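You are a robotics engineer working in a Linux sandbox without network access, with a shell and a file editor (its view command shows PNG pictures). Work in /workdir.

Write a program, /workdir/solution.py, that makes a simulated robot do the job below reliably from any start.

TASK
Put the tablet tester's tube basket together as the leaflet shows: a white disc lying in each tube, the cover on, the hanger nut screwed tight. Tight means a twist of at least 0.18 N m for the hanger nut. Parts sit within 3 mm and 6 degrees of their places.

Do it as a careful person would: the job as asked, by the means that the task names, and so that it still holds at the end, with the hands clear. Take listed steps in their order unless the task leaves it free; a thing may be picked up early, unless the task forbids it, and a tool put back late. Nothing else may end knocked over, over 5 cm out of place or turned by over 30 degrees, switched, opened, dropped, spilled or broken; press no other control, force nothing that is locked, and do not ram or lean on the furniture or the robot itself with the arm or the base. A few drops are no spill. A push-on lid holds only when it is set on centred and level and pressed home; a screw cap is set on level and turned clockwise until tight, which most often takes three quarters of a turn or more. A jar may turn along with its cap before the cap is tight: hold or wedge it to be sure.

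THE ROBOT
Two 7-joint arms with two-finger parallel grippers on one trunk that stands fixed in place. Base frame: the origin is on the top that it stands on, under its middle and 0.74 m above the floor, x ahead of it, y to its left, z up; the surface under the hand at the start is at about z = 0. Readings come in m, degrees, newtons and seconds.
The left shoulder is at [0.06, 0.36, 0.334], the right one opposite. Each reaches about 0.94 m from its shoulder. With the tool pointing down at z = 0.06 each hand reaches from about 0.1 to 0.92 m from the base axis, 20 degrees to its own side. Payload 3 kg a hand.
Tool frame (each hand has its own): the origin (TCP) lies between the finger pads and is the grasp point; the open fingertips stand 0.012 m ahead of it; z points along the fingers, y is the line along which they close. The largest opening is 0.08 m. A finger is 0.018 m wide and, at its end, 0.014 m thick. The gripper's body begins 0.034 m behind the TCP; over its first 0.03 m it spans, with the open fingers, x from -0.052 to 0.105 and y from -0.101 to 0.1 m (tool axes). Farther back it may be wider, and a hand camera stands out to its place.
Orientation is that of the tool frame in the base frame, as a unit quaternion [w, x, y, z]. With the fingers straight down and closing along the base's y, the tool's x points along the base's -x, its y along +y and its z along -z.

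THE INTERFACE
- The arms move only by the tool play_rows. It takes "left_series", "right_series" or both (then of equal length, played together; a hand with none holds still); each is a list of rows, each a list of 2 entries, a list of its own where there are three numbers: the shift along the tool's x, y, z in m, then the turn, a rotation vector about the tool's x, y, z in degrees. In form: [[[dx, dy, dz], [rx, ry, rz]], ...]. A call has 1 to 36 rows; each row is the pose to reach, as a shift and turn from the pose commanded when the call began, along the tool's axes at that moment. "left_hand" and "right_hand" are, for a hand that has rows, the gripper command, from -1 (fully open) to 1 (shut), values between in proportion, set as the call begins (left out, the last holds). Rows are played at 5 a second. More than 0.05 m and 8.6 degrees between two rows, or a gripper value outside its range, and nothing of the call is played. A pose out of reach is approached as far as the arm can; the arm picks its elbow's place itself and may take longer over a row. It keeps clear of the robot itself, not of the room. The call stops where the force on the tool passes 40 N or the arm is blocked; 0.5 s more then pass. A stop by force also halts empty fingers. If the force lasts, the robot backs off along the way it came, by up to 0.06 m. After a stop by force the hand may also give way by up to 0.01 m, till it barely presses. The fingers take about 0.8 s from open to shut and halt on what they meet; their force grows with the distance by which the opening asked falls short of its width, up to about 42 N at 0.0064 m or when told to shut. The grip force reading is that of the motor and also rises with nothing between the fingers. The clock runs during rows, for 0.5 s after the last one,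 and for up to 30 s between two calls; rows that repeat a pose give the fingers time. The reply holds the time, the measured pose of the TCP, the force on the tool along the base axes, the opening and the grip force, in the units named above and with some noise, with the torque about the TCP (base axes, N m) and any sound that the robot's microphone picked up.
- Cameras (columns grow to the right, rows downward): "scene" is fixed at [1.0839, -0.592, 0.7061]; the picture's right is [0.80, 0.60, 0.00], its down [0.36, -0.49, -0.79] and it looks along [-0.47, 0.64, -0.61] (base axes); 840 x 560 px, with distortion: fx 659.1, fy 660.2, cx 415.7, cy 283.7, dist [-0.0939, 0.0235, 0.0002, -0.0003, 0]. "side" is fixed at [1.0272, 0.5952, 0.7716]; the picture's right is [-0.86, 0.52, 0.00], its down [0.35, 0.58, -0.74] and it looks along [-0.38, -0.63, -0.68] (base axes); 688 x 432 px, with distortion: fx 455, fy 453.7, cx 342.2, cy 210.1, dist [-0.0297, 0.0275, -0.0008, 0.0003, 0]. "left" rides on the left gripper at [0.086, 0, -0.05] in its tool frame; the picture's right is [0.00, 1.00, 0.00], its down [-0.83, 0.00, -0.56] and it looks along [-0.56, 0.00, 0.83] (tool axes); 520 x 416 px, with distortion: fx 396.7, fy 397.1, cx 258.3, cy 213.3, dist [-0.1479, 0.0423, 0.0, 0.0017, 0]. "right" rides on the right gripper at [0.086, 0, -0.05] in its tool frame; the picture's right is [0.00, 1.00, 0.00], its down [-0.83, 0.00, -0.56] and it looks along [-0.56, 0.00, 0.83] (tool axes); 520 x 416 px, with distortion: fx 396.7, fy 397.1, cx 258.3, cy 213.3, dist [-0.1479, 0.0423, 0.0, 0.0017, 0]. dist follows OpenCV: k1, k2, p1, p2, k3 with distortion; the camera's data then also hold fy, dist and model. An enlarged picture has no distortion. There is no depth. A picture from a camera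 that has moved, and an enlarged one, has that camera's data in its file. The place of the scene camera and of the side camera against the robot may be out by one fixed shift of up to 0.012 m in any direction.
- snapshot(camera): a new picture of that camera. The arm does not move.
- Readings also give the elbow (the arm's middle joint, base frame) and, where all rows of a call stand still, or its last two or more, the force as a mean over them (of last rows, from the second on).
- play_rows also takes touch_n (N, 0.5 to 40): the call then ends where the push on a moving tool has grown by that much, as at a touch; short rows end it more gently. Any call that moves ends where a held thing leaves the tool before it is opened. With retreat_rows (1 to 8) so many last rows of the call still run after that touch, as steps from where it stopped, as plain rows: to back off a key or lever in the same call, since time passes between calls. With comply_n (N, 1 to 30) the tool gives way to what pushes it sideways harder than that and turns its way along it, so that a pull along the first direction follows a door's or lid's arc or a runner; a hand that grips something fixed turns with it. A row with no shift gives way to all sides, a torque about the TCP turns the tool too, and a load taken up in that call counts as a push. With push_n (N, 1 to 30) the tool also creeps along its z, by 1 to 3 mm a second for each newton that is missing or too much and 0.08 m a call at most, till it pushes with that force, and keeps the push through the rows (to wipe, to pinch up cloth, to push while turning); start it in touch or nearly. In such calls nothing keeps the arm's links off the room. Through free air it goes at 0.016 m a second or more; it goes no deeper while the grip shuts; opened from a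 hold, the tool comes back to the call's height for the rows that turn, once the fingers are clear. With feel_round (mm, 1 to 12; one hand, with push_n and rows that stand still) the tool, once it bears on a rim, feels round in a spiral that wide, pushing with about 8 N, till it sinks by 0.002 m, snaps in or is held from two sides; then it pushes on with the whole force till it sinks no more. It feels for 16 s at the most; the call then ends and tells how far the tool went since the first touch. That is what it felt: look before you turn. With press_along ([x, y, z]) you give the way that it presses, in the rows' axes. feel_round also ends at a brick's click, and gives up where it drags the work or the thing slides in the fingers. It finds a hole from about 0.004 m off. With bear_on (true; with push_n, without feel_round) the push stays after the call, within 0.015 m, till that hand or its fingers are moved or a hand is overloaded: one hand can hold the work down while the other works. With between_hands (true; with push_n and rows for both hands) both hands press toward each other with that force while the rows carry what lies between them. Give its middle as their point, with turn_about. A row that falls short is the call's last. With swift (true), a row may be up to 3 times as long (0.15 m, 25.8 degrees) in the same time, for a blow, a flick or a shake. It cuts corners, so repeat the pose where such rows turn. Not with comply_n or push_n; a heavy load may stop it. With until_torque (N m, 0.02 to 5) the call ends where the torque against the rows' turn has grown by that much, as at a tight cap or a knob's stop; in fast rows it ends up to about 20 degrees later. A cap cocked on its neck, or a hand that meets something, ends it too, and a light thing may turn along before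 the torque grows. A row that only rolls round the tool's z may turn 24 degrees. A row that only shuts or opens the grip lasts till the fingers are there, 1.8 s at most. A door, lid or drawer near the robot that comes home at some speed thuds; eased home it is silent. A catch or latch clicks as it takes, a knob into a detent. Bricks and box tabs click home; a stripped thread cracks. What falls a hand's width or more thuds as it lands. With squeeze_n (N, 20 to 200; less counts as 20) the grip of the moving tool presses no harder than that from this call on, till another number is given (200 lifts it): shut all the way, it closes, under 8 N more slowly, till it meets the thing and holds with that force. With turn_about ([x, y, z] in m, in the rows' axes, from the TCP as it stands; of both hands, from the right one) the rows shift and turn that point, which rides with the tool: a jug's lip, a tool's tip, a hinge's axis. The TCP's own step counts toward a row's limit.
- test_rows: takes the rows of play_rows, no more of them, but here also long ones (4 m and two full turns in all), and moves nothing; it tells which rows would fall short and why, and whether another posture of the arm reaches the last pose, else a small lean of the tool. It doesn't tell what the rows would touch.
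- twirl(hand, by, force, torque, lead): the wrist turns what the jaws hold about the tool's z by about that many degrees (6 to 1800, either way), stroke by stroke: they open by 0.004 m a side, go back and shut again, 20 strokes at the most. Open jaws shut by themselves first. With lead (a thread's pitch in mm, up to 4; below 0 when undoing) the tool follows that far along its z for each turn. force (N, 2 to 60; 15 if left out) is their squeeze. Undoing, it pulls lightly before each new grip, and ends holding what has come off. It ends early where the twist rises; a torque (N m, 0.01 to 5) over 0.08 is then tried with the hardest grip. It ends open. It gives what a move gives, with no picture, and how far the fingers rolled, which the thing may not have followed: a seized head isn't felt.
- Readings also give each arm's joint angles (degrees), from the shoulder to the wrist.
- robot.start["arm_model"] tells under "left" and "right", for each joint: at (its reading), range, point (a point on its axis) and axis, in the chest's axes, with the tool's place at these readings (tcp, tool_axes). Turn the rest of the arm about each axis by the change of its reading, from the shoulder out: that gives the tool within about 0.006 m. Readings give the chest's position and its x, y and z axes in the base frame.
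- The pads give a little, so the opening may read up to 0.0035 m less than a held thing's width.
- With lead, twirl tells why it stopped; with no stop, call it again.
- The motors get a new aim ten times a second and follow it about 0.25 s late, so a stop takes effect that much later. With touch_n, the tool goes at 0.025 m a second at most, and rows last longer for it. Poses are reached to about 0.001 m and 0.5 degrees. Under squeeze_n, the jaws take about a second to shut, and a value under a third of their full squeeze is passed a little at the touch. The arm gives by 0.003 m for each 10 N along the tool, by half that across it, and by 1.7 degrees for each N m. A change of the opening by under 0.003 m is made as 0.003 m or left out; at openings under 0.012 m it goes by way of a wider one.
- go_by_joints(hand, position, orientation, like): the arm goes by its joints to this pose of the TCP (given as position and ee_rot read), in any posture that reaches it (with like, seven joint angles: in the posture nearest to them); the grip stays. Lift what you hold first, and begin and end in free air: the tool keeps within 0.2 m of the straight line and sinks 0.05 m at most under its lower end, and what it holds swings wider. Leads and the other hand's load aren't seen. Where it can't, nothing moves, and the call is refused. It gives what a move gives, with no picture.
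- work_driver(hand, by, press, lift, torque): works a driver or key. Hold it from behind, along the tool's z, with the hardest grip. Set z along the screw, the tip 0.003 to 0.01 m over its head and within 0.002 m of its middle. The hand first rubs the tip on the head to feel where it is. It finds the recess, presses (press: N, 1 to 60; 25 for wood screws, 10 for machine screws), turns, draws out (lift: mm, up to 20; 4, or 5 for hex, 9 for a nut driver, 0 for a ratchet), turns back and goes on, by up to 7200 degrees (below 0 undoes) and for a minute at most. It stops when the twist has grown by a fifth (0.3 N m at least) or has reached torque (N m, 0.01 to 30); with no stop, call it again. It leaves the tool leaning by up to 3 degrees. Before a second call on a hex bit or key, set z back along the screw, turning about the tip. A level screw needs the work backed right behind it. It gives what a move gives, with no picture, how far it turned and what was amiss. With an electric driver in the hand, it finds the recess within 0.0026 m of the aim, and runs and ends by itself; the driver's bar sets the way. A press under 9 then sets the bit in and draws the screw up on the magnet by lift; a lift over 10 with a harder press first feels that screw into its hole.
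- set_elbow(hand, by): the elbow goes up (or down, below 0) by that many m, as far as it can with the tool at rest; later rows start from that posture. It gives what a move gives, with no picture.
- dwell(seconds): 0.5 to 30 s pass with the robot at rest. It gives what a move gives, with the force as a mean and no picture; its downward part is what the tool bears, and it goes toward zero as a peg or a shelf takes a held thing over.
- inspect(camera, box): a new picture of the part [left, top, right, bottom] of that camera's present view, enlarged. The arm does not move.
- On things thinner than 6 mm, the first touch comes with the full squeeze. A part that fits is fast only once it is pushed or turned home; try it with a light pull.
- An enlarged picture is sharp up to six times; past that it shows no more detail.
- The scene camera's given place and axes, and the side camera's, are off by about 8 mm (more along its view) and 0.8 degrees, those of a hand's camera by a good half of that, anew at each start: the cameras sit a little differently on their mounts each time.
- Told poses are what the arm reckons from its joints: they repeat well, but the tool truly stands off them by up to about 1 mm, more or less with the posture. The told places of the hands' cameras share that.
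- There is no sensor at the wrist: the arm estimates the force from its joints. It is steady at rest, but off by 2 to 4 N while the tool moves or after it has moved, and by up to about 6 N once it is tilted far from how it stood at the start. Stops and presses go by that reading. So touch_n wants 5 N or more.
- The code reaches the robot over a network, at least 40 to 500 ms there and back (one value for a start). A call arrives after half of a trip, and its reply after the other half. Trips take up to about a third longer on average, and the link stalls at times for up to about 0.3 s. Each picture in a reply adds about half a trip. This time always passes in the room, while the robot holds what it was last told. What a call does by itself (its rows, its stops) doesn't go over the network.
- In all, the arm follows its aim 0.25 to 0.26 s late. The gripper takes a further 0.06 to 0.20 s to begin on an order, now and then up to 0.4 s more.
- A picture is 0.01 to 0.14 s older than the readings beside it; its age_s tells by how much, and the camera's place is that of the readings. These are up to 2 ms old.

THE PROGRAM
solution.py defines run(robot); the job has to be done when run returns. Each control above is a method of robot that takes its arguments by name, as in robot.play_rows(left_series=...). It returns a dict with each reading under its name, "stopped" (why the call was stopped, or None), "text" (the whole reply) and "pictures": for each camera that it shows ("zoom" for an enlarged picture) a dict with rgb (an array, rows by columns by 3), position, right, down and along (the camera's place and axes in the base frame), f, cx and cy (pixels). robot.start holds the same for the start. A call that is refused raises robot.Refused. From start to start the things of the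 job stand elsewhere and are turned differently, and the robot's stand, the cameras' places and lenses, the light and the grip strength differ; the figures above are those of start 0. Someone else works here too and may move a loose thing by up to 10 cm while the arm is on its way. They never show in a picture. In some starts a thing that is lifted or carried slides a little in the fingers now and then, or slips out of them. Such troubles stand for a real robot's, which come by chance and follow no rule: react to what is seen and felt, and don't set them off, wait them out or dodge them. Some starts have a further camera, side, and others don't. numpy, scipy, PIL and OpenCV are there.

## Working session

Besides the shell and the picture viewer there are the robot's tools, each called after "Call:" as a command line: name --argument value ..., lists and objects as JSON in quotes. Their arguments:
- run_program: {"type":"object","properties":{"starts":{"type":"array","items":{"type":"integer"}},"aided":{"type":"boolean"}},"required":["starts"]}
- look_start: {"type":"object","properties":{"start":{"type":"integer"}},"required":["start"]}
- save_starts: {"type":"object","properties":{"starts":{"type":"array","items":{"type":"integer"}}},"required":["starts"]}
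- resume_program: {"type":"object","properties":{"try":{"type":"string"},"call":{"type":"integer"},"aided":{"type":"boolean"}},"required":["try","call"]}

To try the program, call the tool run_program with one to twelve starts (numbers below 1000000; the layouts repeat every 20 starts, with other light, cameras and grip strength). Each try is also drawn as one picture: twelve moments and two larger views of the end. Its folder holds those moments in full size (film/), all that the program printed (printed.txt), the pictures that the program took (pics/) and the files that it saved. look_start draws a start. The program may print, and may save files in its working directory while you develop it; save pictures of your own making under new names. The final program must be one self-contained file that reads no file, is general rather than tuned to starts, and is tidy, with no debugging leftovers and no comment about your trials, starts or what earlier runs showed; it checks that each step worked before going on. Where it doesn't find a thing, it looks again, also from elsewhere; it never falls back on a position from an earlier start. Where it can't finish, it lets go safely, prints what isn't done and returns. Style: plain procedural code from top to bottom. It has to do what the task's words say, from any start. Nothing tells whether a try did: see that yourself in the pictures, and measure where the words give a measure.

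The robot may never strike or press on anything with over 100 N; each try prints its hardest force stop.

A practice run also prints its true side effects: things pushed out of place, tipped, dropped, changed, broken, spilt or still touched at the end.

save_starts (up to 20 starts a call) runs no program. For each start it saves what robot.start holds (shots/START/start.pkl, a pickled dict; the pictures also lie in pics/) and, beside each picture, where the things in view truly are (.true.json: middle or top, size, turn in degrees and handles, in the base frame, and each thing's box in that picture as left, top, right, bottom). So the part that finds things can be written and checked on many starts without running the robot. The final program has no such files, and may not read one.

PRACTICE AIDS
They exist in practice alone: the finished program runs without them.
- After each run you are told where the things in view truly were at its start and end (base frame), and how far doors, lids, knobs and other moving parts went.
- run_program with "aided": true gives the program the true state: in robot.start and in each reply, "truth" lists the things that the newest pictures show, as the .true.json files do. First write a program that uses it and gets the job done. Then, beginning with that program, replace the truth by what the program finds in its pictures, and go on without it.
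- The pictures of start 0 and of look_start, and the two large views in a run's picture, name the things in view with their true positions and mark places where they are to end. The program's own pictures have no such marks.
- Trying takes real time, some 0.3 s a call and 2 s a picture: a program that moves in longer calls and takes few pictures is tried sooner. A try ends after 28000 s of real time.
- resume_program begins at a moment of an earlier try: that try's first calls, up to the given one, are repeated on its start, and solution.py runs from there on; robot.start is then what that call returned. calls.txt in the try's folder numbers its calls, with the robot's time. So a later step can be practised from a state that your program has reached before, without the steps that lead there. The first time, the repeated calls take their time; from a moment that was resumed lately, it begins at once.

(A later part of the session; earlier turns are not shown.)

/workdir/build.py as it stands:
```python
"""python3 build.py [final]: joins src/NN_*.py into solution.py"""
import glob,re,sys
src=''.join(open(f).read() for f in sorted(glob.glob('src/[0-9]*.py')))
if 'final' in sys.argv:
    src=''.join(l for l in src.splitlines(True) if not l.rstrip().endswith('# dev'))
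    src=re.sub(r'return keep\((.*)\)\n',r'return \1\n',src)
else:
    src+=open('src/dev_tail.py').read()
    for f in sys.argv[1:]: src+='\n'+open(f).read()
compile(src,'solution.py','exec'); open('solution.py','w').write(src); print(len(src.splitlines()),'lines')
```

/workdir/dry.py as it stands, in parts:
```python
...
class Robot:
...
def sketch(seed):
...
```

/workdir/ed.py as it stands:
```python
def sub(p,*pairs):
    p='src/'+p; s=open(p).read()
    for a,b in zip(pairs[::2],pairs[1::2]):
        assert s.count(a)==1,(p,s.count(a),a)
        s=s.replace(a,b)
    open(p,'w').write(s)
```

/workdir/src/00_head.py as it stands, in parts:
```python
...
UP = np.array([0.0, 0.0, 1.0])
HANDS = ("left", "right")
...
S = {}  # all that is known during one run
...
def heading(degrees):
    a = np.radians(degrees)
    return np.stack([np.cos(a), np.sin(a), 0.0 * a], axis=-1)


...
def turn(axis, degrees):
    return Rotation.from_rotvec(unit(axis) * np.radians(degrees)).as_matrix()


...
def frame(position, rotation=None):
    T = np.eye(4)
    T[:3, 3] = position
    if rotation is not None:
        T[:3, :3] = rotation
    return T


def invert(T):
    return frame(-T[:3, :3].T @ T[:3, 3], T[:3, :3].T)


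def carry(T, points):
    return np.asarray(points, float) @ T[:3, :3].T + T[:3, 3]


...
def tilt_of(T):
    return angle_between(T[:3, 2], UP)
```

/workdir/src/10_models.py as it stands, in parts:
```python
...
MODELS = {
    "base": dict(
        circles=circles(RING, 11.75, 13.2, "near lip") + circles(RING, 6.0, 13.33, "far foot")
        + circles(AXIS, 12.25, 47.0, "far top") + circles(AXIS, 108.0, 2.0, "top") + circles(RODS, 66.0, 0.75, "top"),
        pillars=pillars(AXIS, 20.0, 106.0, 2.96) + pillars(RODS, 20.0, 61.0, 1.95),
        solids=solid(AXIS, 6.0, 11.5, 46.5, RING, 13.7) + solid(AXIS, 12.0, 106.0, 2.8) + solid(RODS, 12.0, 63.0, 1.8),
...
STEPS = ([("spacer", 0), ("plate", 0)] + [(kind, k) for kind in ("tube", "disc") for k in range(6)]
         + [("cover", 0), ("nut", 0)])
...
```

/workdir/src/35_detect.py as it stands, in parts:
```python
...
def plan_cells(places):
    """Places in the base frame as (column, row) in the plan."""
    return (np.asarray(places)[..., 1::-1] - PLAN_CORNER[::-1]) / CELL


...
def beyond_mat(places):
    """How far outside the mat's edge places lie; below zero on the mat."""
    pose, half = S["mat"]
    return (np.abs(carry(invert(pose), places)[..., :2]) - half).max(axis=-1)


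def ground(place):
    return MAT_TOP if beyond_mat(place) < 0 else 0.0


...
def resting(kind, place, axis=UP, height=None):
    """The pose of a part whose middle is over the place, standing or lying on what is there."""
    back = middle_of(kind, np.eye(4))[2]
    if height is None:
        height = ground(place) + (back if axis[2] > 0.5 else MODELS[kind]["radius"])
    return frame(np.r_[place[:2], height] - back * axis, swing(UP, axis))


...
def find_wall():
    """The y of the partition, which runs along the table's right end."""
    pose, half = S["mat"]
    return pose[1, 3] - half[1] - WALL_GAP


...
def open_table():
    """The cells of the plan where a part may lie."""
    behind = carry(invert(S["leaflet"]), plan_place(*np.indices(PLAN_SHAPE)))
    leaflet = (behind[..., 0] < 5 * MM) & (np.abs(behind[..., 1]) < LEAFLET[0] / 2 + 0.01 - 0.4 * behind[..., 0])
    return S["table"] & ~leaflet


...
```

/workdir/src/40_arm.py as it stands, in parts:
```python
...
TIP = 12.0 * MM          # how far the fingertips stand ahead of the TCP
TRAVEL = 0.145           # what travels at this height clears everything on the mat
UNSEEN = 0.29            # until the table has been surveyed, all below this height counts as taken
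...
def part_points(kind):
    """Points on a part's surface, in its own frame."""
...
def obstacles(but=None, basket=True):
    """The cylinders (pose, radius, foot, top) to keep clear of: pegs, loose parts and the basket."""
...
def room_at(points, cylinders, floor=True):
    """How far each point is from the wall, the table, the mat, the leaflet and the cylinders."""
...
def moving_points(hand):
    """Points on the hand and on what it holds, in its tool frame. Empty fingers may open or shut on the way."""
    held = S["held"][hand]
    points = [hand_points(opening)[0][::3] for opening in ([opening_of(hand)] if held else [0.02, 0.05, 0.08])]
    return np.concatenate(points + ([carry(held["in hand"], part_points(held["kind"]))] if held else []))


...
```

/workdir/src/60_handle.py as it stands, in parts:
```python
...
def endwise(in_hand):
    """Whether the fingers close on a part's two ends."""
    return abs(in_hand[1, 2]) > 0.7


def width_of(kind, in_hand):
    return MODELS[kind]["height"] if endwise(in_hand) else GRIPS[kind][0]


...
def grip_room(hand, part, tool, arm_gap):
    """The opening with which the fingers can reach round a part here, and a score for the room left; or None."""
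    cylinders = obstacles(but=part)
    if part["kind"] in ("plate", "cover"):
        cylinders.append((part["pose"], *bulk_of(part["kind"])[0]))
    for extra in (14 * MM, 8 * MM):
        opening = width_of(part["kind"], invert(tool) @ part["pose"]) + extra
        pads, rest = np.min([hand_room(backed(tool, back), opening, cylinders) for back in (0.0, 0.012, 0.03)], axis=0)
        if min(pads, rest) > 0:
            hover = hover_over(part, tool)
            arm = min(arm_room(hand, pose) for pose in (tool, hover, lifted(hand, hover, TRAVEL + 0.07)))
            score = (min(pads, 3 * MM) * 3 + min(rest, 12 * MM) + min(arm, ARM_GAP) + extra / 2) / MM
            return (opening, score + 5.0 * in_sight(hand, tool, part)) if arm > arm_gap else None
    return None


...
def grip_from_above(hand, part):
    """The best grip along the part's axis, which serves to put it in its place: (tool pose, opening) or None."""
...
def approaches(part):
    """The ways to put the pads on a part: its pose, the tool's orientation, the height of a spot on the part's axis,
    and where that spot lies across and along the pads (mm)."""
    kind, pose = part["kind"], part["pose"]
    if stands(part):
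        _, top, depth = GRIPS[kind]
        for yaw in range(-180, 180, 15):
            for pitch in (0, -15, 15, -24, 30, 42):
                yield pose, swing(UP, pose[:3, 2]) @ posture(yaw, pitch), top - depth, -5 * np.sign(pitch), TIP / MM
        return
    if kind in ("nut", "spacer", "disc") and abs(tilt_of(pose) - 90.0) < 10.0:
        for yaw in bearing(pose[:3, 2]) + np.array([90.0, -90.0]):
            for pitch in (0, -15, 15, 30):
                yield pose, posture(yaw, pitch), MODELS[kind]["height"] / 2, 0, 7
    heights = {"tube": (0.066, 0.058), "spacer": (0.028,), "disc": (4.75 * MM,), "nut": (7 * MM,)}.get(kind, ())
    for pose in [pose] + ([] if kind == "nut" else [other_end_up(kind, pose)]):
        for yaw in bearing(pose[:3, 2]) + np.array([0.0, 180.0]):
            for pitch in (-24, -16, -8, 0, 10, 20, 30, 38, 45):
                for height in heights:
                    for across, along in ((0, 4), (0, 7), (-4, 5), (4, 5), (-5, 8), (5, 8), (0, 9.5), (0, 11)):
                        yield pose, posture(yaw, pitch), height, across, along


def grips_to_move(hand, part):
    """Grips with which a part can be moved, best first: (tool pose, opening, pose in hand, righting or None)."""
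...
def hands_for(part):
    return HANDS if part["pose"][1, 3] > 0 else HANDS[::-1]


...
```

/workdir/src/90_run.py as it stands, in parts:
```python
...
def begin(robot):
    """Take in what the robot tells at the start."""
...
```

Call:
run_program --starts '[127,128,129,130,131,132,133,134,135,136,137,138]'

```text
start 127: the program ran to its end; ended at 1473 s after 714 calls; force stops 0; side effects: none; picture: runs/045_start127/film.png
truly, at the start (base frame, m): basket base middle [0.565, 0.031, 0.063], turned 91.0 degrees; basket spacer middle [0.66, 0.054, 0.027], turned 72.0 degrees; basket guide plate middle [0.721, 0.187, 0.019], turned 76.0 degrees; basket tube middle [0.488, -0.258, 0.048], turned 28.0 degrees; basket disc middle [0.713, 0.386, 0.014], turned -124.0 degrees; basket tube middle [0.727, -0.221, 0.048], turned 165.0 degrees; basket disc middle [0.539, 0.13, 0.014], turned -127.0 degrees; basket tube middle [0.573, -0.223, 0.048], turned 175.0 degrees; basket disc middle [0.666, 0.3, 0.014], turned 173.0 degrees; basket tube middle [0.652, -0.315, 0.048], turned 43.0 degrees; basket disc middle [0.505, 0.201, 0.014], turned -175.0 degrees; basket tube middle [0.697, -0.091, 0.048], turned -98.0 degrees; basket disc middle [0.438, 0.065, 0.01], turned -137.0 degrees; basket tube middle [0.709, -0.161, 0.048], turned -61.0 degrees; basket disc middle [0.668, 0.402, 0.014], turned -96.0 degrees; basket cover middle [0.548, 0.413, 0.016], turned 114.0 degrees
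truly, at the end (base frame, m): basket base middle [0.574, 0.033, 0.063], turned 83.0 degrees; basket spacer middle [0.574, 0.033, 0.04], turned 74.0 degrees; basket guide plate middle [0.573, 0.033, 0.068], turned 83.0 degrees; basket tube middle [0.548, 0.052, 0.054], turned 21.0 degrees; basket disc middle [0.599, 0.014, 0.02], turned -130.0 degrees; basket tube middle [0.602, 0.046, 0.054], turned -156.0 degrees; basket disc middle [0.602, 0.046, 0.02], turned -148.0 degrees; basket tube middle [0.577, 0.064, 0.054], turned 174.0 degrees; basket disc middle [0.544, 0.021, 0.02], turned 120.0 degrees; basket tube middle [0.545, 0.021, 0.054], turned 22.0 degrees; basket disc middle [0.548, 0.051, 0.02], turned -153.0 degrees; basket tube middle [0.57, 0.003, 0.054], turned -15.0 degrees; basket disc middle [0.569, 0.003, 0.02], turned 92.0 degrees; basket tube middle [0.599, 0.015, 0.054], turned -159.0 degrees; basket disc middle [0.577, 0.065, 0.02], turned -90.0 degrees; basket cover middle [0.573, 0.033, 0.1], turned 113.0 degrees
At the disc: the disc is no longer where it was.
The basket is together and its nut is tight, at 0.35 N m.

start 128: the program ran to its end; ended at 1551 s after 812 calls; force stops 0; side effects: none; picture: runs/045_start128/film.png
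truly, at the start (base frame, m): basket base middle [0.568, -0.029, 0.063], turned 90.0 degrees; basket spacer middle [0.649, -0.072, 0.027], turned -109.0 degrees; basket guide plate middle [0.548, 0.102, 0.019], turned -173.0 degrees; basket tube middle [0.624, -0.382, 0.048], turned -95.0 degrees; basket disc middle [0.461, 0.218, 0.014], turned 16.0 degrees; basket tube middle [0.691, 0.029, 0.048], turned -78.0 degrees; basket disc middle [0.715, 0.239, 0.014], turned 85.0 degrees; basket tube middle [0.485, -0.263, 0.048], turned -124.0 degrees; basket disc middle [0.482, -0.047, 0.014], turned 91.0 degrees; basket tube middle [0.676, -0.448, 0.012], turned 0.0 degrees; basket disc middle [0.512, 0.267, 0.014], turned 91.0 degrees; basket tube middle [0.703, -0.141, 0.048], turned 177.0 degrees; basket disc middle [0.45, 0.171, 0.014], turned -99.0 degrees; basket tube middle [0.505, -0.213, 0.048], turned -18.0 degrees; basket disc middle [0.574, 0.224, 0.014], turned 40.0 degrees; basket cover middle [0.598, 0.362, 0.015], turned 39.0 degrees
truly, at the end (base frame, m): basket base middle [0.571, -0.022, 0.063], turned 78.0 degrees; basket spacer middle [0.57, -0.021, 0.04], turned -122.0 degrees; basket guide plate middle [0.571, -0.021, 0.068], turned -163.0 degrees; basket tube middle [0.541, -0.031, 0.054], turned -48.0 degrees; basket disc middle [0.547, -0.001, 0.02], turned 22.0 degrees; basket tube middle [0.564, -0.052, 0.054], turned -84.0 degrees; basket disc middle [0.564, -0.052, 0.02], turned 67.0 degrees; basket tube middle [0.578, 0.009, 0.054], turned -136.0 degrees; basket disc middle [0.541, -0.031, 0.02], turned 105.0 degrees; basket tube middle [0.6, -0.012, 0.054], turned -32.0 degrees; basket disc middle [0.6, -0.012, 0.02], turned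 66.0 degrees; basket tube middle [0.593, -0.043, 0.054], turned 149.0 degrees; basket disc middle [0.593, -0.043, 0.02], turned -136.0 degrees; basket tube middle [0.548, -0.001, 0.054], turned -31.0 degrees; basket disc middle [0.577, 0.008, 0.02], turned -1.0 degrees; basket cover middle [0.57, -0.022, 0.1], turned 27.0 degrees
At the plate: the right arm was stopped on its way.
At the plate: the right arm was stopped on its way.
At the nut: the right arm was stopped on its way.
The basket is together and its nut is tight, at 0.51 N m.

start 129: the program ran to its end; ended at 1450 s after 825 calls; force stops 0; side effects: none; picture: runs/045_start129/film.png
truly, at the start (base frame, m): basket base middle [0.555, -0.02, 0.063], turned 88.0 degrees; basket spacer middle [0.632, -0.067, 0.027], turned 153.0 degrees; basket guide plate middle [0.725, 0.056, 0.018], turned -141.0 degrees; basket tube middle [0.56, -0.321, 0.048], turned 179.0 degrees; basket disc middle [0.463, 0.06, 0.014], turned 138.0 degrees; basket tube middle [0.458, -0.065, 0.048], turned 87.0 degrees; basket disc middle [0.47, 0.254, 0.014], turned 51.0 degrees; basket tube middle [0.651, -0.236, 0.048], turned 60.0 degrees; basket disc middle [0.5, 0.309, 0.014], turned -89.0 degrees; basket tube middle [0.613, -0.398, 0.048], turned 16.0 degrees; basket disc middle [0.737, 0.312, 0.01], turned 88.0 degrees; basket tube middle [0.701, -0.05, 0.048], turned -98.0 degrees; basket disc middle [0.588, 0.324, 0.014], turned 13.0 degrees; basket tube middle [0.477, -0.185, 0.048], turned -93.0 degrees; basket disc middle [0.437, 0.021, 0.014], turned 104.0 degrees; basket cover middle [0.576, 0.115, 0.016], turned -154.0 degrees
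truly, at the end (base frame, m): basket base middle [0.558, -0.011, 0.063], turned 80.0 degrees; basket spacer middle [0.558, -0.011, 0.04], turned 110.0 degrees; basket guide plate middle [0.558, -0.011, 0.068], turned -160.0 degrees; basket tube middle [0.529, -0.022, 0.054], turned -146.0 degrees; basket disc middle [0.553, -0.042, 0.02], turned 123.0 degrees; basket tube middle [0.582, -0.031, 0.054], turned 47.0 degrees; basket disc middle [0.563, 0.019, 0.02], turned 25.0 degrees; basket tube middle [0.563, 0.019, 0.054], turned 80.0 degrees; basket disc middle [0.534, 0.008, 0.02], turned -100.0 degrees; basket tube middle [0.552, -0.042, 0.054], turned 127.0 degrees; basket disc middle [0.587, -0.001, 0.02], turned -39.0 degrees; basket tube middle [0.587, -0.001, 0.054], turned -77.0 degrees; basket disc middle [0.529, -0.021, 0.02], turned 4.0 degrees; basket tube middle [0.534, 0.009, 0.054], turned -118.0 degrees; basket disc middle [0.582, -0.031, 0.02], turned -168.0 degrees; basket cover middle [0.558, -0.011, 0.1], turned -165.0 degrees
At the disc: the disc is no longer where it was.
At the nut: the right arm was stopped on its way.
The basket is together and its nut is tight, at 0.36 N m.

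start 130: the program ran to its end; ended at 1277 s after 664 calls; force stops 0; side effects: none; picture: runs/045_start130/film.png
truly, at the start (base frame, m): basket base middle [0.665, -0.076, 0.063], turned 77.0 degrees; basket spacer middle [0.679, 0.014, 0.027], turned -59.0 degrees; basket guide plate middle [0.675, 0.106, 0.019], turned -29.0 degrees; basket tube middle [0.575, -0.379, 0.048], turned 105.0 degrees; basket disc middle [0.567, 0.145, 0.014], turned -25.0 degrees; basket tube middle [0.474, -0.285, 0.048], turned 177.0 degrees; basket disc middle [0.592, 0.34, 0.014], turned 59.0 degrees; basket tube middle [0.501, -0.223, 0.048], turned -120.0 degrees; basket disc middle [0.533, 0.347, 0.014], turned 64.0 degrees; basket tube middle [0.58, -0.299, 0.048], turned 82.0 degrees; basket disc middle [0.469, 0.291, 0.014], turned -97.0 degrees; basket tube middle [0.715, -0.237, 0.048], turned 98.0 degrees; basket disc middle [0.591, 0.209, 0.014], turned -33.0 degrees; basket tube middle [0.591, -0.173, 0.048], turned 118.0 degrees; basket disc middle [0.463, 0.162, 0.014], turned -150.0 degrees; basket cover middle [0.712, 0.317, 0.016], turned 117.0 degrees
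truly, at the end (base frame, m): basket base middle [0.648, -0.119, 0.063], turned 65.0 degrees; basket spacer middle [0.648, -0.119, 0.04], turned -31.0 degrees; basket guide plate middle [0.648, -0.119, 0.068], turned -55.0 degrees; basket tube middle [0.666, -0.144, 0.054], turned 65.0 degrees; basket disc middle [0.679, -0.115, 0.02], turned -24.0 degrees; basket tube middle [0.635, -0.147, 0.054], turned -177.0 degrees; basket disc middle [0.63, -0.093, 0.02], turned 56.0 degrees; basket tube middle [0.617, -0.122, 0.054], turned -145.0 degrees; basket disc middle [0.635, -0.147, 0.02], turned 54.0 degrees; basket tube middle [0.661, -0.091, 0.054], turned 87.0 degrees; basket disc middle [0.617, -0.122, 0.02], turned -127.0 degrees; basket tube middle [0.679, -0.116, 0.054], turned 90.0 degrees; basket disc middle [0.666, -0.145, 0.02], turned -38.0 degrees; basket tube middle [0.63, -0.094, 0.054], turned 64.0 degrees; basket disc middle [0.661, -0.09, 0.02], turned -169.0 degrees; basket cover middle [0.648, -0.119, 0.1], turned 88.0 degrees
At the spacer: the basket is not where it was.
The basket is together and its nut is tight, at 0.58 N m.

start 131: the program ran to its end; ended at 1614 s after 913 calls; force stops 0; side effects: none; picture: runs/045_start131/film.png
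truly, at the start (base frame, m): basket base middle [0.595, 0.034, 0.063], turned 171.0 degrees; basket spacer middle [0.508, -0.006, 0.027], turned 32.0 degrees; basket guide plate middle [0.612, 0.155, 0.019], turned 87.0 degrees; basket tube middle [0.67, -0.317, 0.048], turned -3.0 degrees; basket disc middle [0.494, 0.085, 0.014], turned 106.0 degrees; basket tube middle [0.438, -0.106, 0.048], turned -105.0 degrees; basket disc middle [0.697, 0.428, 0.005], turned 135.0 degrees; basket tube middle [0.422, -0.027, 0.048], turned 7.0 degrees; basket disc middle [0.411, 0.285, 0.014], turned 135.0 degrees; basket tube middle [0.554, -0.344, 0.048], turned 155.0 degrees; basket disc middle [0.656, 0.336, 0.014], turned 121.0 degrees; basket tube middle [0.528, -0.137, 0.048], turned 31.0 degrees; basket disc middle [0.49, 0.384, 0.014], turned 160.0 degrees; basket tube middle [0.55, -0.225, 0.048], turned -16.0 degrees; basket disc middle [0.407, 0.343, 0.014], turned -37.0 degrees; basket cover middle [0.401, 0.186, 0.016], turned -77.0 degrees
truly, at the end (base frame, m): basket base middle [0.604, 0.029, 0.063], turned 151.0 degrees; basket spacer middle [0.604, 0.029, 0.04], turned -44.0 degrees; basket guide plate middle [0.604, 0.029, 0.068], turned 31.0 degrees; basket tube middle [0.631, 0.014, 0.054], turned -24.0 degrees; basket disc middle [0.605, -0.002, 0.02], turned 94.0 degrees; basket tube middle [0.603, 0.061, 0.054], turned -28.0 degrees; basket disc middle [0.631, 0.014, 0.02], turned 113.0 degrees; basket tube middle [0.577, 0.013, 0.054], turned 16.0 degrees; basket disc middle [0.577, 0.013, 0.02], turned 8.0 degrees; basket tube middle [0.604, -0.002, 0.054], turned -174.0 degrees; basket disc middle [0.63, 0.045, 0.02], turned 50.0 degrees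; basket tube middle [0.63, 0.045, 0.054], turned 17.0 degrees; basket disc middle [0.603, 0.061, 0.02], turned 89.0 degrees; basket tube middle [0.576, 0.044, 0.054], turned -59.0 degrees; basket disc middle [0.576, 0.044, 0.02], turned -19.0 degrees; basket cover middle [0.604, 0.03, 0.1], turned -91.0 degrees
At the plate: the plate is no longer where it was.
At the tube: the right arm was stopped on its way.
At the disc: the left arm was stopped on its way.
The basket is together and its nut is tight, at 0.40 N m.

start 132: the program ran to its end; ended at 1598 s after 713 calls; force stops 0; side effects: none; picture: runs/045_start132/film.png
truly, at the start (base frame, m): basket base middle [0.565, 0.025, 0.063], turned 90.0 degrees; basket spacer middle [0.689, 0.011, 0.027], turned 24.0 degrees; basket guide plate middle [0.688, 0.143, 0.019], turned 92.0 degrees; basket tube middle [0.493, -0.298, 0.048], turned -113.0 degrees; basket disc middle [0.478, 0.15, 0.014], turned -12.0 degrees; basket tube middle [0.587, -0.198, 0.048], turned 90.0 degrees; basket disc middle [0.605, 0.113, 0.014], turned 117.0 degrees; basket tube middle [0.493, -0.199, 0.048], turned 55.0 degrees; basket disc middle [0.439, -0.027, 0.01], turned -2.0 degrees; basket tube middle [0.574, -0.334, 0.048], turned -102.0 degrees; basket disc middle [0.743, 0.321, 0.005], turned -168.0 degrees; basket tube middle [0.721, -0.078, 0.048], turned -179.0 degrees; basket disc middle [0.54, 0.411, 0.01], turned -166.0 degrees; basket tube middle [0.707, -0.201, 0.048], turned -54.0 degrees; basket disc middle [0.685, 0.307, 0.014], turned 165.0 degrees; basket cover middle [0.453, 0.275, 0.016], turned 50.0 degrees
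truly, at the end (base frame, m): basket base middle [0.565, 0.025, 0.063], turned 90.0 degrees; basket spacer middle [0.565, 0.025, 0.04], turned 21.0 degrees; basket guide plate middle [0.565, 0.025, 0.068], turned 90.0 degrees; basket tube middle [0.538, 0.04, 0.054], turned 173.0 degrees; basket disc middle [0.478, 0.15, 0.014], turned -12.0 degrees; basket tube middle [0.565, 0.056, 0.054], turned 120.0 degrees; basket disc middle [0.561, 0.226, 0.014], turned 91.0 degrees; basket tube middle [0.399, -0.083, 0.013], turned 161.0 degrees; basket disc middle [0.687, -0.314, 0.014], turned -24.0 degrees; basket tube middle [0.592, 0.009, 0.054], turned 35.0 degrees; basket disc middle [0.743, 0.321, 0.005], turned -168.0 degrees; basket tube middle [0.538, 0.009, 0.054], turned -180.0 degrees; basket disc middle [0.54, 0.411, 0.01], turned -166.0 degrees; basket tube middle [0.565, -0.006, 0.054], turned 51.0 degrees; basket disc middle [0.685, 0.307, 0.014], turned 165.0 degrees; basket cover middle [0.453, 0.275, 0.016], turned 50.0 degrees
At the tube: the right arm was stopped on its way.
At the tube: the right arm was stopped on its way.
At the tube: the right arm was stopped on its way.
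At the tube: no hand can get at the tube.
At the tube: no hand can get at the tube.
At the tube: no hand can get at the tube.
At the tube: no hand can get at the tube.
At the tube: no hand can get at the tube.
At the tube: no hand can get at the tube.
Not done: tube, disc, disc, disc, disc, disc, disc, cover, nut, tightening the nut.

start 133: the program ran to its end; ended at 1379 s after 625 calls; force stops 0; side effects: none; picture: runs/045_start133/film.png
truly, at the start (base frame, m): basket base middle [0.604, -0.049, 0.063], turned 83.0 degrees; basket spacer middle [0.513, -0.112, 0.027], turned 149.0 degrees; basket guide plate middle [0.579, 0.102, 0.019], turned 93.0 degrees; basket tube middle [0.654, -0.382, 0.048], turned 64.0 degrees; basket disc middle [0.43, 0.005, 0.014], turned -172.0 degrees; basket tube middle [0.438, -0.27, 0.048], turned -125.0 degrees; basket disc middle [0.651, 0.311, 0.014], turned -136.0 degrees; basket tube middle [0.646, -0.27, 0.048], turned -112.0 degrees; basket disc middle [0.575, 0.176, 0.014], turned -161.0 degrees; basket tube middle [0.475, -0.353, 0.048], turned 126.0 degrees; basket disc middle [0.437, 0.264, 0.014], turned 74.0 degrees; basket tube middle [0.357, -0.135, 0.02], turned 80.0 degrees; basket disc middle [0.654, 0.18, 0.014], turned -108.0 degrees; basket tube middle [0.411, -0.044, 0.048], turned 127.0 degrees; basket disc middle [0.583, 0.293, 0.014], turned 75.0 degrees; basket cover middle [0.435, 0.113, 0.016], turned -37.0 degrees
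truly, at the end (base frame, m): basket base middle [0.611, -0.037, 0.063], turned 33.0 degrees; basket spacer middle [0.612, -0.037, 0.04], turned 99.0 degrees; basket guide plate middle [0.612, -0.037, 0.068], turned 33.0 degrees; basket tube middle [0.613, -0.068, 0.054], turned -24.0 degrees; basket disc middle [0.586, -0.054, 0.02], turned 131.0 degrees; basket tube middle [0.637, -0.02, 0.054], turned -152.0 degrees; basket disc middle [0.609, -0.005, 0.02], turned 122.0 degrees; basket tube middle [0.585, -0.054, 0.054], turned -65.0 degrees; basket disc middle [0.64, -0.05, 0.02], turned 158.0 degrees; basket tube middle [0.61, -0.006, 0.054], turned 83.0 degrees; basket disc middle [0.638, -0.02, 0.02], turned -14.0 degrees; basket tube middle [0.639, -0.051, 0.054], turned -126.0 degrees; basket disc middle [0.584, -0.023, 0.02], turned 180.0 degrees; basket tube middle [0.584, -0.023, 0.054], turned 69.0 degrees; basket disc middle [0.614, -0.068, 0.02], turned 4.0 degrees; basket cover middle [0.611, -0.036, 0.1], turned -94.0 degrees
The basket is together and its nut is tight, at 0.26 N m.

start 134: the program ran to its end; ended at 1349 s after 663 calls; force stops 0; side effects: none; picture: runs/045_start134/film.png
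truly, at the start (base frame, m): basket base middle [0.496, -0.03, 0.063], turned -102.0 degrees; basket spacer middle [0.603, -0.094, 0.027], turned -54.0 degrees; basket guide plate middle [0.722, 0.345, 0.019], turned 27.0 degrees; basket tube middle [0.554, -0.363, 0.048], turned -30.0 degrees; basket disc middle [0.696, -0.039, 0.014], turned 25.0 degrees; basket tube middle [0.668, -0.272, 0.048], turned 135.0 degrees; basket disc middle [0.566, 0.319, 0.014], turned -163.0 degrees; basket tube middle [0.449, -0.275, 0.048], turned 74.0 degrees; basket disc middle [0.712, 0.098, 0.014], turned 103.0 degrees; basket tube middle [0.491, -0.394, 0.048], turned 21.0 degrees; basket disc middle [0.558, 0.081, 0.014], turned -67.0 degrees; basket tube middle [0.458, -0.204, 0.048], turned 171.0 degrees; basket disc middle [0.732, 0.16, 0.01], turned -91.0 degrees; basket tube middle [0.703, -0.091, 0.048], turned -118.0 degrees; basket disc middle [0.501, 0.273, 0.014], turned 0.0 degrees; basket cover middle [0.44, 0.098, 0.015], turned -5.0 degrees
truly, at the end (base frame, m): basket base middle [0.497, -0.025, 0.063], turned -106.0 degrees; basket spacer middle [0.497, -0.025, 0.04], turned -29.0 degrees; basket guide plate middle [0.497, -0.025, 0.068], turned 14.0 degrees; basket tube middle [0.475, -0.003, 0.054], turned -31.0 degrees; basket disc middle [0.488, -0.054, 0.02], turned 20.0 degrees; basket tube middle [0.467, -0.032, 0.054], turned 119.0 degrees; basket disc middle [0.467, -0.032, 0.02], turned 177.0 degrees; basket tube middle [0.518, -0.047, 0.054], turned 133.0 degrees; basket disc middle [0.518, -0.048, 0.02], turned 86.0 degrees; basket tube middle [0.506, 0.005, 0.054], turned 65.0 degrees; basket disc middle [0.527, -0.018, 0.02], turned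 -68.0 degrees; basket tube middle [0.488, -0.055, 0.054], turned 171.0 degrees; basket disc middle [0.506, 0.004, 0.02], turned -25.0 degrees; basket tube middle [0.527, -0.018, 0.054], turned -135.0 degrees; basket disc middle [0.476, -0.003, 0.02], turned -35.0 degrees; basket cover middle [0.497, -0.025, 0.1], turned -93.0 degrees
The basket is together and its nut is tight, at 0.42 N m.

start 135: the program ran to its end; ended at 1897 s after 896 calls; force stops 0; side effects: none; picture: runs/045_start135/film.png
truly, at the start (base frame, m): basket base middle [0.512, -0.101, 0.063], turned -86.0 degrees; basket spacer middle [0.496, -0.176, 0.027], turned -92.0 degrees; basket guide plate middle [0.578, 0.13, 0.019], turned -39.0 degrees; basket tube middle [0.634, -0.389, 0.048], turned 140.0 degrees; basket disc middle [0.662, 0.254, 0.014], turned -29.0 degrees; basket tube middle [0.423, -0.225, 0.048], turned -105.0 degrees; basket disc middle [0.678, 0.137, 0.01], turned -99.0 degrees; basket tube middle [0.482, 0.037, 0.048], turned 65.0 degrees; basket disc middle [0.624, -0.005, 0.014], turned -4.0 degrees; basket tube middle [0.353, -0.391, 0.012], turned -86.0 degrees; basket disc middle [0.603, 0.288, 0.014], turned 158.0 degrees; basket tube middle [0.52, -0.281, 0.048], turned 107.0 degrees; basket disc middle [0.651, 0.293, 0.014], turned 99.0 degrees; basket tube middle [0.547, -0.326, 0.048], turned 17.0 degrees; basket disc middle [0.394, -0.021, 0.014], turned 151.0 degrees; basket cover middle [0.402, 0.146, 0.016], turned 21.0 degrees
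truly, at the end (base frame, m): basket base middle [0.515, -0.088, 0.063], turned -108.0 degrees; basket spacer middle [0.514, -0.089, 0.04], turned -3.0 degrees; basket guide plate middle [0.514, -0.088, 0.068], turned -108.0 degrees; basket tube middle [0.505, -0.118, 0.054], turned -118.0 degrees; basket disc middle [0.505, -0.118, 0.02], turned -91.0 degrees; basket tube middle [0.494, -0.066, 0.054], turned 147.0 degrees; basket disc middle [0.535, -0.111, 0.02], turned 128.0 degrees; basket tube middle [0.484, -0.095, 0.054], turned 16.0 degrees; basket disc middle [0.484, -0.095, 0.02], turned -22.0 degrees; basket tube middle [0.535, -0.111, 0.054], turned 118.0 degrees; basket disc middle [0.494, -0.066, 0.02], turned 94.0 degrees; basket tube middle [0.524, -0.059, 0.054], turned -166.0 degrees; basket disc middle [0.524, -0.06, 0.02], turned 79.0 degrees; basket tube middle [0.545, -0.082, 0.054], turned 14.0 degrees; basket disc middle [0.545, -0.082, 0.02], turned 136.0 degrees; basket cover middle [0.515, -0.088, 0.1], turned -27.0 degrees
At the plate: the nut is no longer where it was.
At the plate: the right arm was stopped on its way.
The basket is together and its nut is tight, at 0.41 N m.

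start 136: the program ran to its end; ended at 1454 s after 693 calls; force stops 0; side effects: none; picture: runs/045_start136/film.png
truly, at the start (base frame, m): basket base middle [0.486, 0.031, 0.063], turned 10.0 degrees; basket spacer middle [0.637, -0.094, 0.027], turned -94.0 degrees; basket guide plate middle [0.672, 0.016, 0.019], turned 97.0 degrees; basket tube middle [0.446, -0.274, 0.048], turned -29.0 degrees; basket disc middle [0.62, 0.362, 0.014], turned -71.0 degrees; basket tube middle [0.441, -0.144, 0.048], turned -56.0 degrees; basket disc middle [0.551, 0.298, 0.014], turned -73.0 degrees; basket tube middle [0.646, -0.183, 0.048], turned 158.0 degrees; basket disc middle [0.67, 0.228, 0.014], turned 116.0 degrees; basket tube middle [0.536, -0.305, 0.048], turned 25.0 degrees; basket disc middle [0.436, 0.37, 0.014], turned 24.0 degrees; basket tube middle [0.525, -0.188, 0.048], turned -55.0 degrees; basket disc middle [0.568, 0.105, 0.014], turned 171.0 degrees; basket tube middle [0.406, -0.06, 0.048], turned 128.0 degrees; basket disc middle [0.69, 0.347, 0.01], turned 94.0 degrees; basket cover middle [0.415, 0.232, 0.016], turned 142.0 degrees
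truly, at the end (base frame, m): basket base middle [0.493, 0.034, 0.063], turned -3.0 degrees; basket spacer middle [0.493, 0.034, 0.04], turned -93.0 degrees; basket guide plate middle [0.493, 0.034, 0.068], turned 117.0 degrees; basket tube middle [0.476, 0.008, 0.054], turned 58.0 degrees; basket disc middle [0.462, 0.036, 0.02], turned -136.0 degrees; basket tube middle [0.462, 0.036, 0.054], turned -88.0 degrees; basket disc middle [0.476, 0.008, 0.02], turned -135.0 degrees; basket tube middle [0.479, 0.062, 0.054], turned -164.0 degrees; basket disc middle [0.509, 0.061, 0.02], turned 84.0 degrees; basket tube middle [0.509, 0.06, 0.054], turned 98.0 degrees; basket disc middle [0.524, 0.033, 0.02], turned -9.0 degrees; basket tube middle [0.523, 0.033, 0.054], turned -43.0 degrees; basket disc middle [0.478, 0.062, 0.02], turned 174.0 degrees; basket tube middle [0.507, 0.007, 0.054], turned 139.0 degrees; basket disc middle [0.507, 0.007, 0.02], turned -1.0 degrees; basket cover middle [0.492, 0.034, 0.1], turned 141.0 degrees
The basket is together and its nut is tight, at 0.48 N m.

start 137: the program ran to its end; ended at 1681 s after 918 calls; force stops 0; side effects: none; picture: runs/045_start137/film.png
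truly, at the start (base frame, m): basket base middle [0.565, -0.06, 0.063], turned -95.0 degrees; basket spacer middle [0.638, -0.061, 0.027], turned 87.0 degrees; basket guide plate middle [0.648, 0.043, 0.019], turned 84.0 degrees; basket tube middle [0.677, -0.44, 0.048], turned -42.0 degrees; basket disc middle [0.659, 0.212, 0.014], turned -174.0 degrees; basket tube middle [0.471, -0.291, 0.048], turned 180.0 degrees; basket disc middle [0.577, 0.263, 0.014], turned -85.0 degrees; basket tube middle [0.662, -0.265, 0.048], turned -36.0 degrees; basket disc middle [0.587, 0.199, 0.014], turned 30.0 degrees; basket tube middle [0.58, -0.405, 0.048], turned 128.0 degrees; basket disc middle [0.708, 0.2, 0.014], turned -19.0 degrees; basket tube middle [0.546, -0.269, 0.048], turned -151.0 degrees; basket disc middle [0.439, -0.02, 0.01], turned 13.0 degrees; basket tube middle [0.766, -0.101, 0.013], turned 78.0 degrees; basket disc middle [0.496, 0.167, 0.014], turned -153.0 degrees; basket cover middle [0.519, 0.057, 0.016], turned 84.0 degrees
truly, at the end (base frame, m): basket base middle [0.571, -0.047, 0.063], turned -113.0 degrees; basket spacer middle [0.571, -0.047, 0.04], turned 5.0 degrees; basket guide plate middle [0.571, -0.047, 0.068], turned 7.0 degrees; basket tube middle [0.59, -0.072, 0.054], turned -146.0 degrees; basket disc middle [0.583, -0.019, 0.02], turned -177.0 degrees; basket tube middle [0.602, -0.043, 0.054], turned -174.0 degrees; basket disc middle [0.602, -0.043, 0.02], turned -141.0 degrees; basket tube middle [0.553, -0.023, 0.054], turned -89.0 degrees; basket disc middle [0.54, -0.051, 0.02], turned -8.0 degrees; basket tube middle [0.541, -0.051, 0.054], turned 164.0 degrees; basket disc middle [0.59, -0.072, 0.02], turned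 -29.0 degrees; basket tube middle [0.583, -0.019, 0.054], turned -144.0 degrees; basket disc middle [0.553, -0.023, 0.02], turned 139.0 degrees; basket tube middle [0.559, -0.076, 0.054], turned -3.0 degrees; basket disc middle [0.56, -0.076, 0.02], turned 169.0 degrees; basket cover middle [0.571, -0.047, 0.1], turned 74.0 degrees
At the plate: the left arm was stopped on its way.
At the tube: the right arm was stopped on its way.
At the tube: the tube is not where it was seen.
The basket is together and its nut is tight, at 0.44 N m.

start 138: the program ran to its end; ended at 1295 s after 702 calls; force stops 0; side effects: none; picture: runs/045_start138/film.png
truly, at the start (base frame, m): basket base middle [0.589, 0.021, 0.063], turned 22.0 degrees; basket spacer middle [0.646, -0.066, 0.027], turned 89.0 degrees; basket guide plate middle [0.688, 0.193, 0.019], turned 160.0 degrees; basket tube middle [0.681, -0.408, 0.039], turned -76.0 degrees; basket disc middle [0.699, 0.339, 0.014], turned -89.0 degrees; basket tube middle [0.485, -0.143, 0.048], turned 82.0 degrees; basket disc middle [0.511, 0.308, 0.014], turned -96.0 degrees; basket tube middle [0.435, -0.156, 0.048], turned -63.0 degrees; basket disc middle [0.461, -0.004, 0.014], turned -123.0 degrees; basket tube middle [0.553, -0.303, 0.048], turned 119.0 degrees; basket disc middle [0.438, 0.312, 0.01], turned 40.0 degrees; basket tube middle [0.678, -0.119, 0.048], turned -78.0 degrees; basket disc middle [0.716, 0.071, 0.014], turned -129.0 degrees; basket tube middle [0.446, -0.08, 0.048], turned -16.0 degrees; basket disc middle [0.717, 0.28, 0.014], turned -12.0 degrees; basket cover middle [0.465, 0.19, 0.016], turned 97.0 degrees
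truly, at the end (base frame, m): basket base middle [0.611, 0.033, 0.063], turned -22.0 degrees; basket spacer middle [0.611, 0.034, 0.04], turned 37.0 degrees; basket guide plate middle [0.611, 0.033, 0.068], turned 98.0 degrees; basket tube middle [0.616, 0.003, 0.054], turned -83.0 degrees; basket disc middle [0.64, 0.021, 0.02], turned -152.0 degrees; basket tube middle [0.607, 0.064, 0.054], turned 1.0 degrees; basket disc middle [0.582, 0.045, 0.02], turned -161.0 degrees; basket tube middle [0.582, 0.045, 0.054], turned -114.0 degrees; basket disc middle [0.606, 0.063, 0.02], turned -130.0 degrees; basket tube middle [0.64, 0.022, 0.054], turned 67.0 degrees; basket disc middle [0.616, 0.003, 0.02], turned -48.0 degrees; basket tube middle [0.586, 0.014, 0.054], turned -115.0 degrees; basket disc middle [0.586, 0.014, 0.02], turned -168.0 degrees; basket tube middle [0.635, 0.052, 0.054], turned -67.0 degrees; basket disc middle [0.635, 0.052, 0.02], turned -48.0 degrees; basket cover middle [0.611, 0.034, 0.1], turned 45.0 degrees
The basket is together and its nut is tight, at 0.35 N m.
```

```bash
cd /workdir && ls runs/045_start132 runs/045_start132/film; ls runs/045_start132/pics | tail -30 | tr '\n' ' '; tail -n 5 runs/045_start132/calls.txt | cut -c1-200
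```

```text
runs/045_start132:
calls.txt
film
film.png
pics
printed.txt
solution.py

runs/045_start132/film:
00_0s.png
01_36s.png
02_89s.png
03_146s.png
04_239s.png
05_336s.png
06_545s.png
07_773s.png
08_955s.png
09_1120s.png
10_1408s.png
11_1598s.png
730_right.json 730_right.png 733_right.json 733_right.png 735_right.json 735_right.png 737_right.json 737_right.png 739_right.json 739_right.png 743_left.json 743_left.png 745_left.json 745_left.png 747_left.json 747_left.png 749_left.json 749_left.png 751_left.json 751_left.png 753_left.json 753_left.png 755_zoom.json 755_zoom.png 757_zoom.json 757_zoom.png 761_zoom.json 761_zoom.png 764_zoom.json 764_zoom.png 709 1588.0 s play_rows
710 1589.3 s dwell
711 1590.5 s play_rows
712 1595.5 s play_rows
713 1597.5 s play_rows
```

View /workdir/runs/045_start132/film.png

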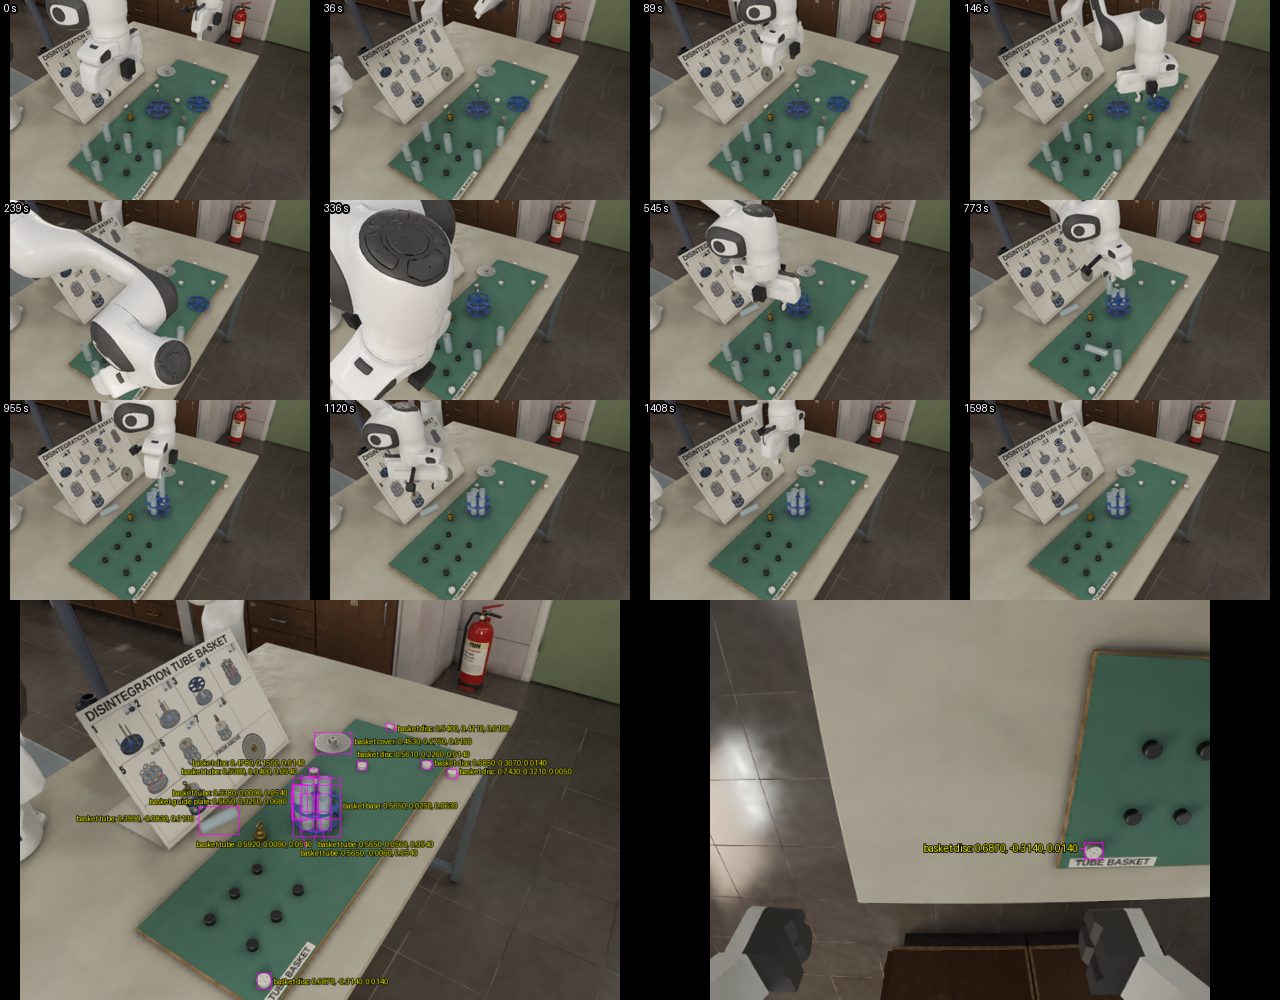

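```bash
cd /workdir && python3 - <<'EOF'
from ed import sub
sub('60_handle.py','''    if kind in ("nut", "spacer", "disc") and abs(tilt_of(pose) - 90.0) < 10.0:''','''    if kind not in ("plate", "cover") and abs(tilt_of(pose) - 90.0) < 10.0:''',
'''        opening = width_of(part["kind"], invert(tool) @ part["pose"]) + extra
''','''        opening = min(width_of(part["kind"], invert(tool) @ part["pose"]) + extra, WIDEST)
''')
sub('40_arm.py','''TRAVEL = 0.145 ''','''WIDEST = 0.08            # the fingers' largest opening
TRAVEL = 0.145 ''','[0.02, 0.05, 0.08]','[0.02, 0.05, WIDEST]')
EOF
grep -n "/ 0.04" src/[0-9]*.py | cut -c1-160; python3 build.py
cat > cover.py <<'EOF'
"""coverage of lying poses: python3 cover.py kind n seeds..."""
import dry
from dry import *
def cov(a):
    seed,kind,n=a
    rng=np.random.default_rng(seed); f=copy.deepcopy(F2[seed]); G['note']=NOTE
    begin(Robot(seed%20)); S['now']=dict(S['now']); S.update(surveys=1,mat=f['mat'],leaflet=f['leaflet'],table=f['table'],basket=f['basket'],parts=[],pegs=f['pegs'])
    S['wall']=find_wall(); S['fitted']=STEPS[:5]; R=[]
    while len(R)<n:
        place=S['basket'][:3,3]*[1,1,0]+np.r_[rng.uniform(-.28,.22),rng.uniform(-.35,.35) if kind!='tube' else rng.uniform(-.4,.2),0]
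        if place[0]<0.25 or not open_table()[tuple(plan_cells(place).round().astype(int)[::-1])]: continue
        lying=kind in('tube','nut','spacer') or (kind=='disc' and rng.random()<.3)
        pose=resting(kind,place,heading(rng.uniform(0,360)) if lying else UP)
        pts=carry(pose,part_points(kind))
        if lying:
            ends=carry(pose,[0*UP,MODELS[kind]['height']*UP]); g=[ground(e) for e in ends]
            if g[0]!=g[1] and ground(place)==0:
                k=int(g[1]>0); d=np.linspace(0,1,40)[:,None]*(ends[k]-ends[1-k])+ends[1-k]; L=(beyond_mat(d)>0).mean()*MODELS[kind]['height']
                pose=frame(ends[1-k],turn(np.cross(ends[k]-ends[1-k],UP),np.degrees(np.arctan2(.009,L))))@frame(-ends[1-k])@pose; pts=carry(pose,part_points(kind))
        if room_at(pts,obstacles(),floor=False).min()<-0.002 or room_at(pts,[]).min()<-0.004: continue
        part=dict(kind=kind,pose=pose,support=1); S['parts']=[part]
        ok='A' if any(grip_from_above(h,part) for h in HANDS) else None
        if not ok:
            g=[x for h in hands_for(part) for x in grips_to_move(h,part)]
            ok='R' if any(x[3] for x in g) else 'M' if any(not endwise(x[2]) for x in g) else 'E' if g else '-'
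        S['parts']=[]; R.append((ok,pose))
    im=sketch(seed)
    c=S['basket'][:3,3]; P=lambda p:np.round(np.stack([300-(p[...,1]-c[1])*1e3*.75,200-(p[...,0]-0.56)*1e3*.75],-1)).astype(np.int32)
    for ok,pose in R:
        e=P(carry(pose,[0*UP,MODELS[kind]['height']*UP])); cv2.line(im,tuple(e[0]),tuple(e[1]),{'-':(0,0,255),'E':(0,140,255),'M':(0,120,0)}.get(ok,(255,255,255)),3 if ok in'-E' else 1)
        if kind!='tube': cv2.circle(im,tuple(e[0]),5,{'-':(0,0,255),'E':(0,140,255),'M':(0,120,0)}.get(ok,(255,255,255)),-1)
    print(seed,{k:sum(r[0]==k for r in R) for k in 'ARME-'},flush=True)
    return im
if __name__=='__main__':
    from multiprocessing import Pool
    with Pool(2) as P: ims=P.map(cov,[(int(s),sys.argv[1],int(sys.argv[2])) for s in sys.argv[3:]],1)
    cv2.imwrite('v/a.png',np.vstack([np.hstack(ims[i:i+2]) for i in range(0,len(ims),2)]))
EOF
time timeout 570 python3 cover.py tube 60 92 99 95 90
```

```text
src/40_arm.py:233:    command = float(np.clip(1.0 - opening / 0.04, -1.0, 1.0))
src/60_handle.py:246:    travel(hand, hover, **{hand + "_hand": 1.0 - opening / 0.04})
src/70_build.py:232:    travel(hand, shifted(tool, 0.02 * UP), **{hand + "_hand": 1.0 - opening / 0.04})
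src/70_build.py:357:    travel(hand, over_nut(nut, yaws[0], 0.04), **{hand + "_hand": 1.0 - (GRIPS["nut"][0] + 14 * MM) / 0.04})
2324 lines
99 {'A': 0, 'R': 47, 'M': 4, 'E': 4, '-': 5}
92 {'A': 0, 'R': 50, 'M': 8, 'E': 1, '-': 1}
real	9m30.013s
user	0m0.619s
sys	0m0.150s
```

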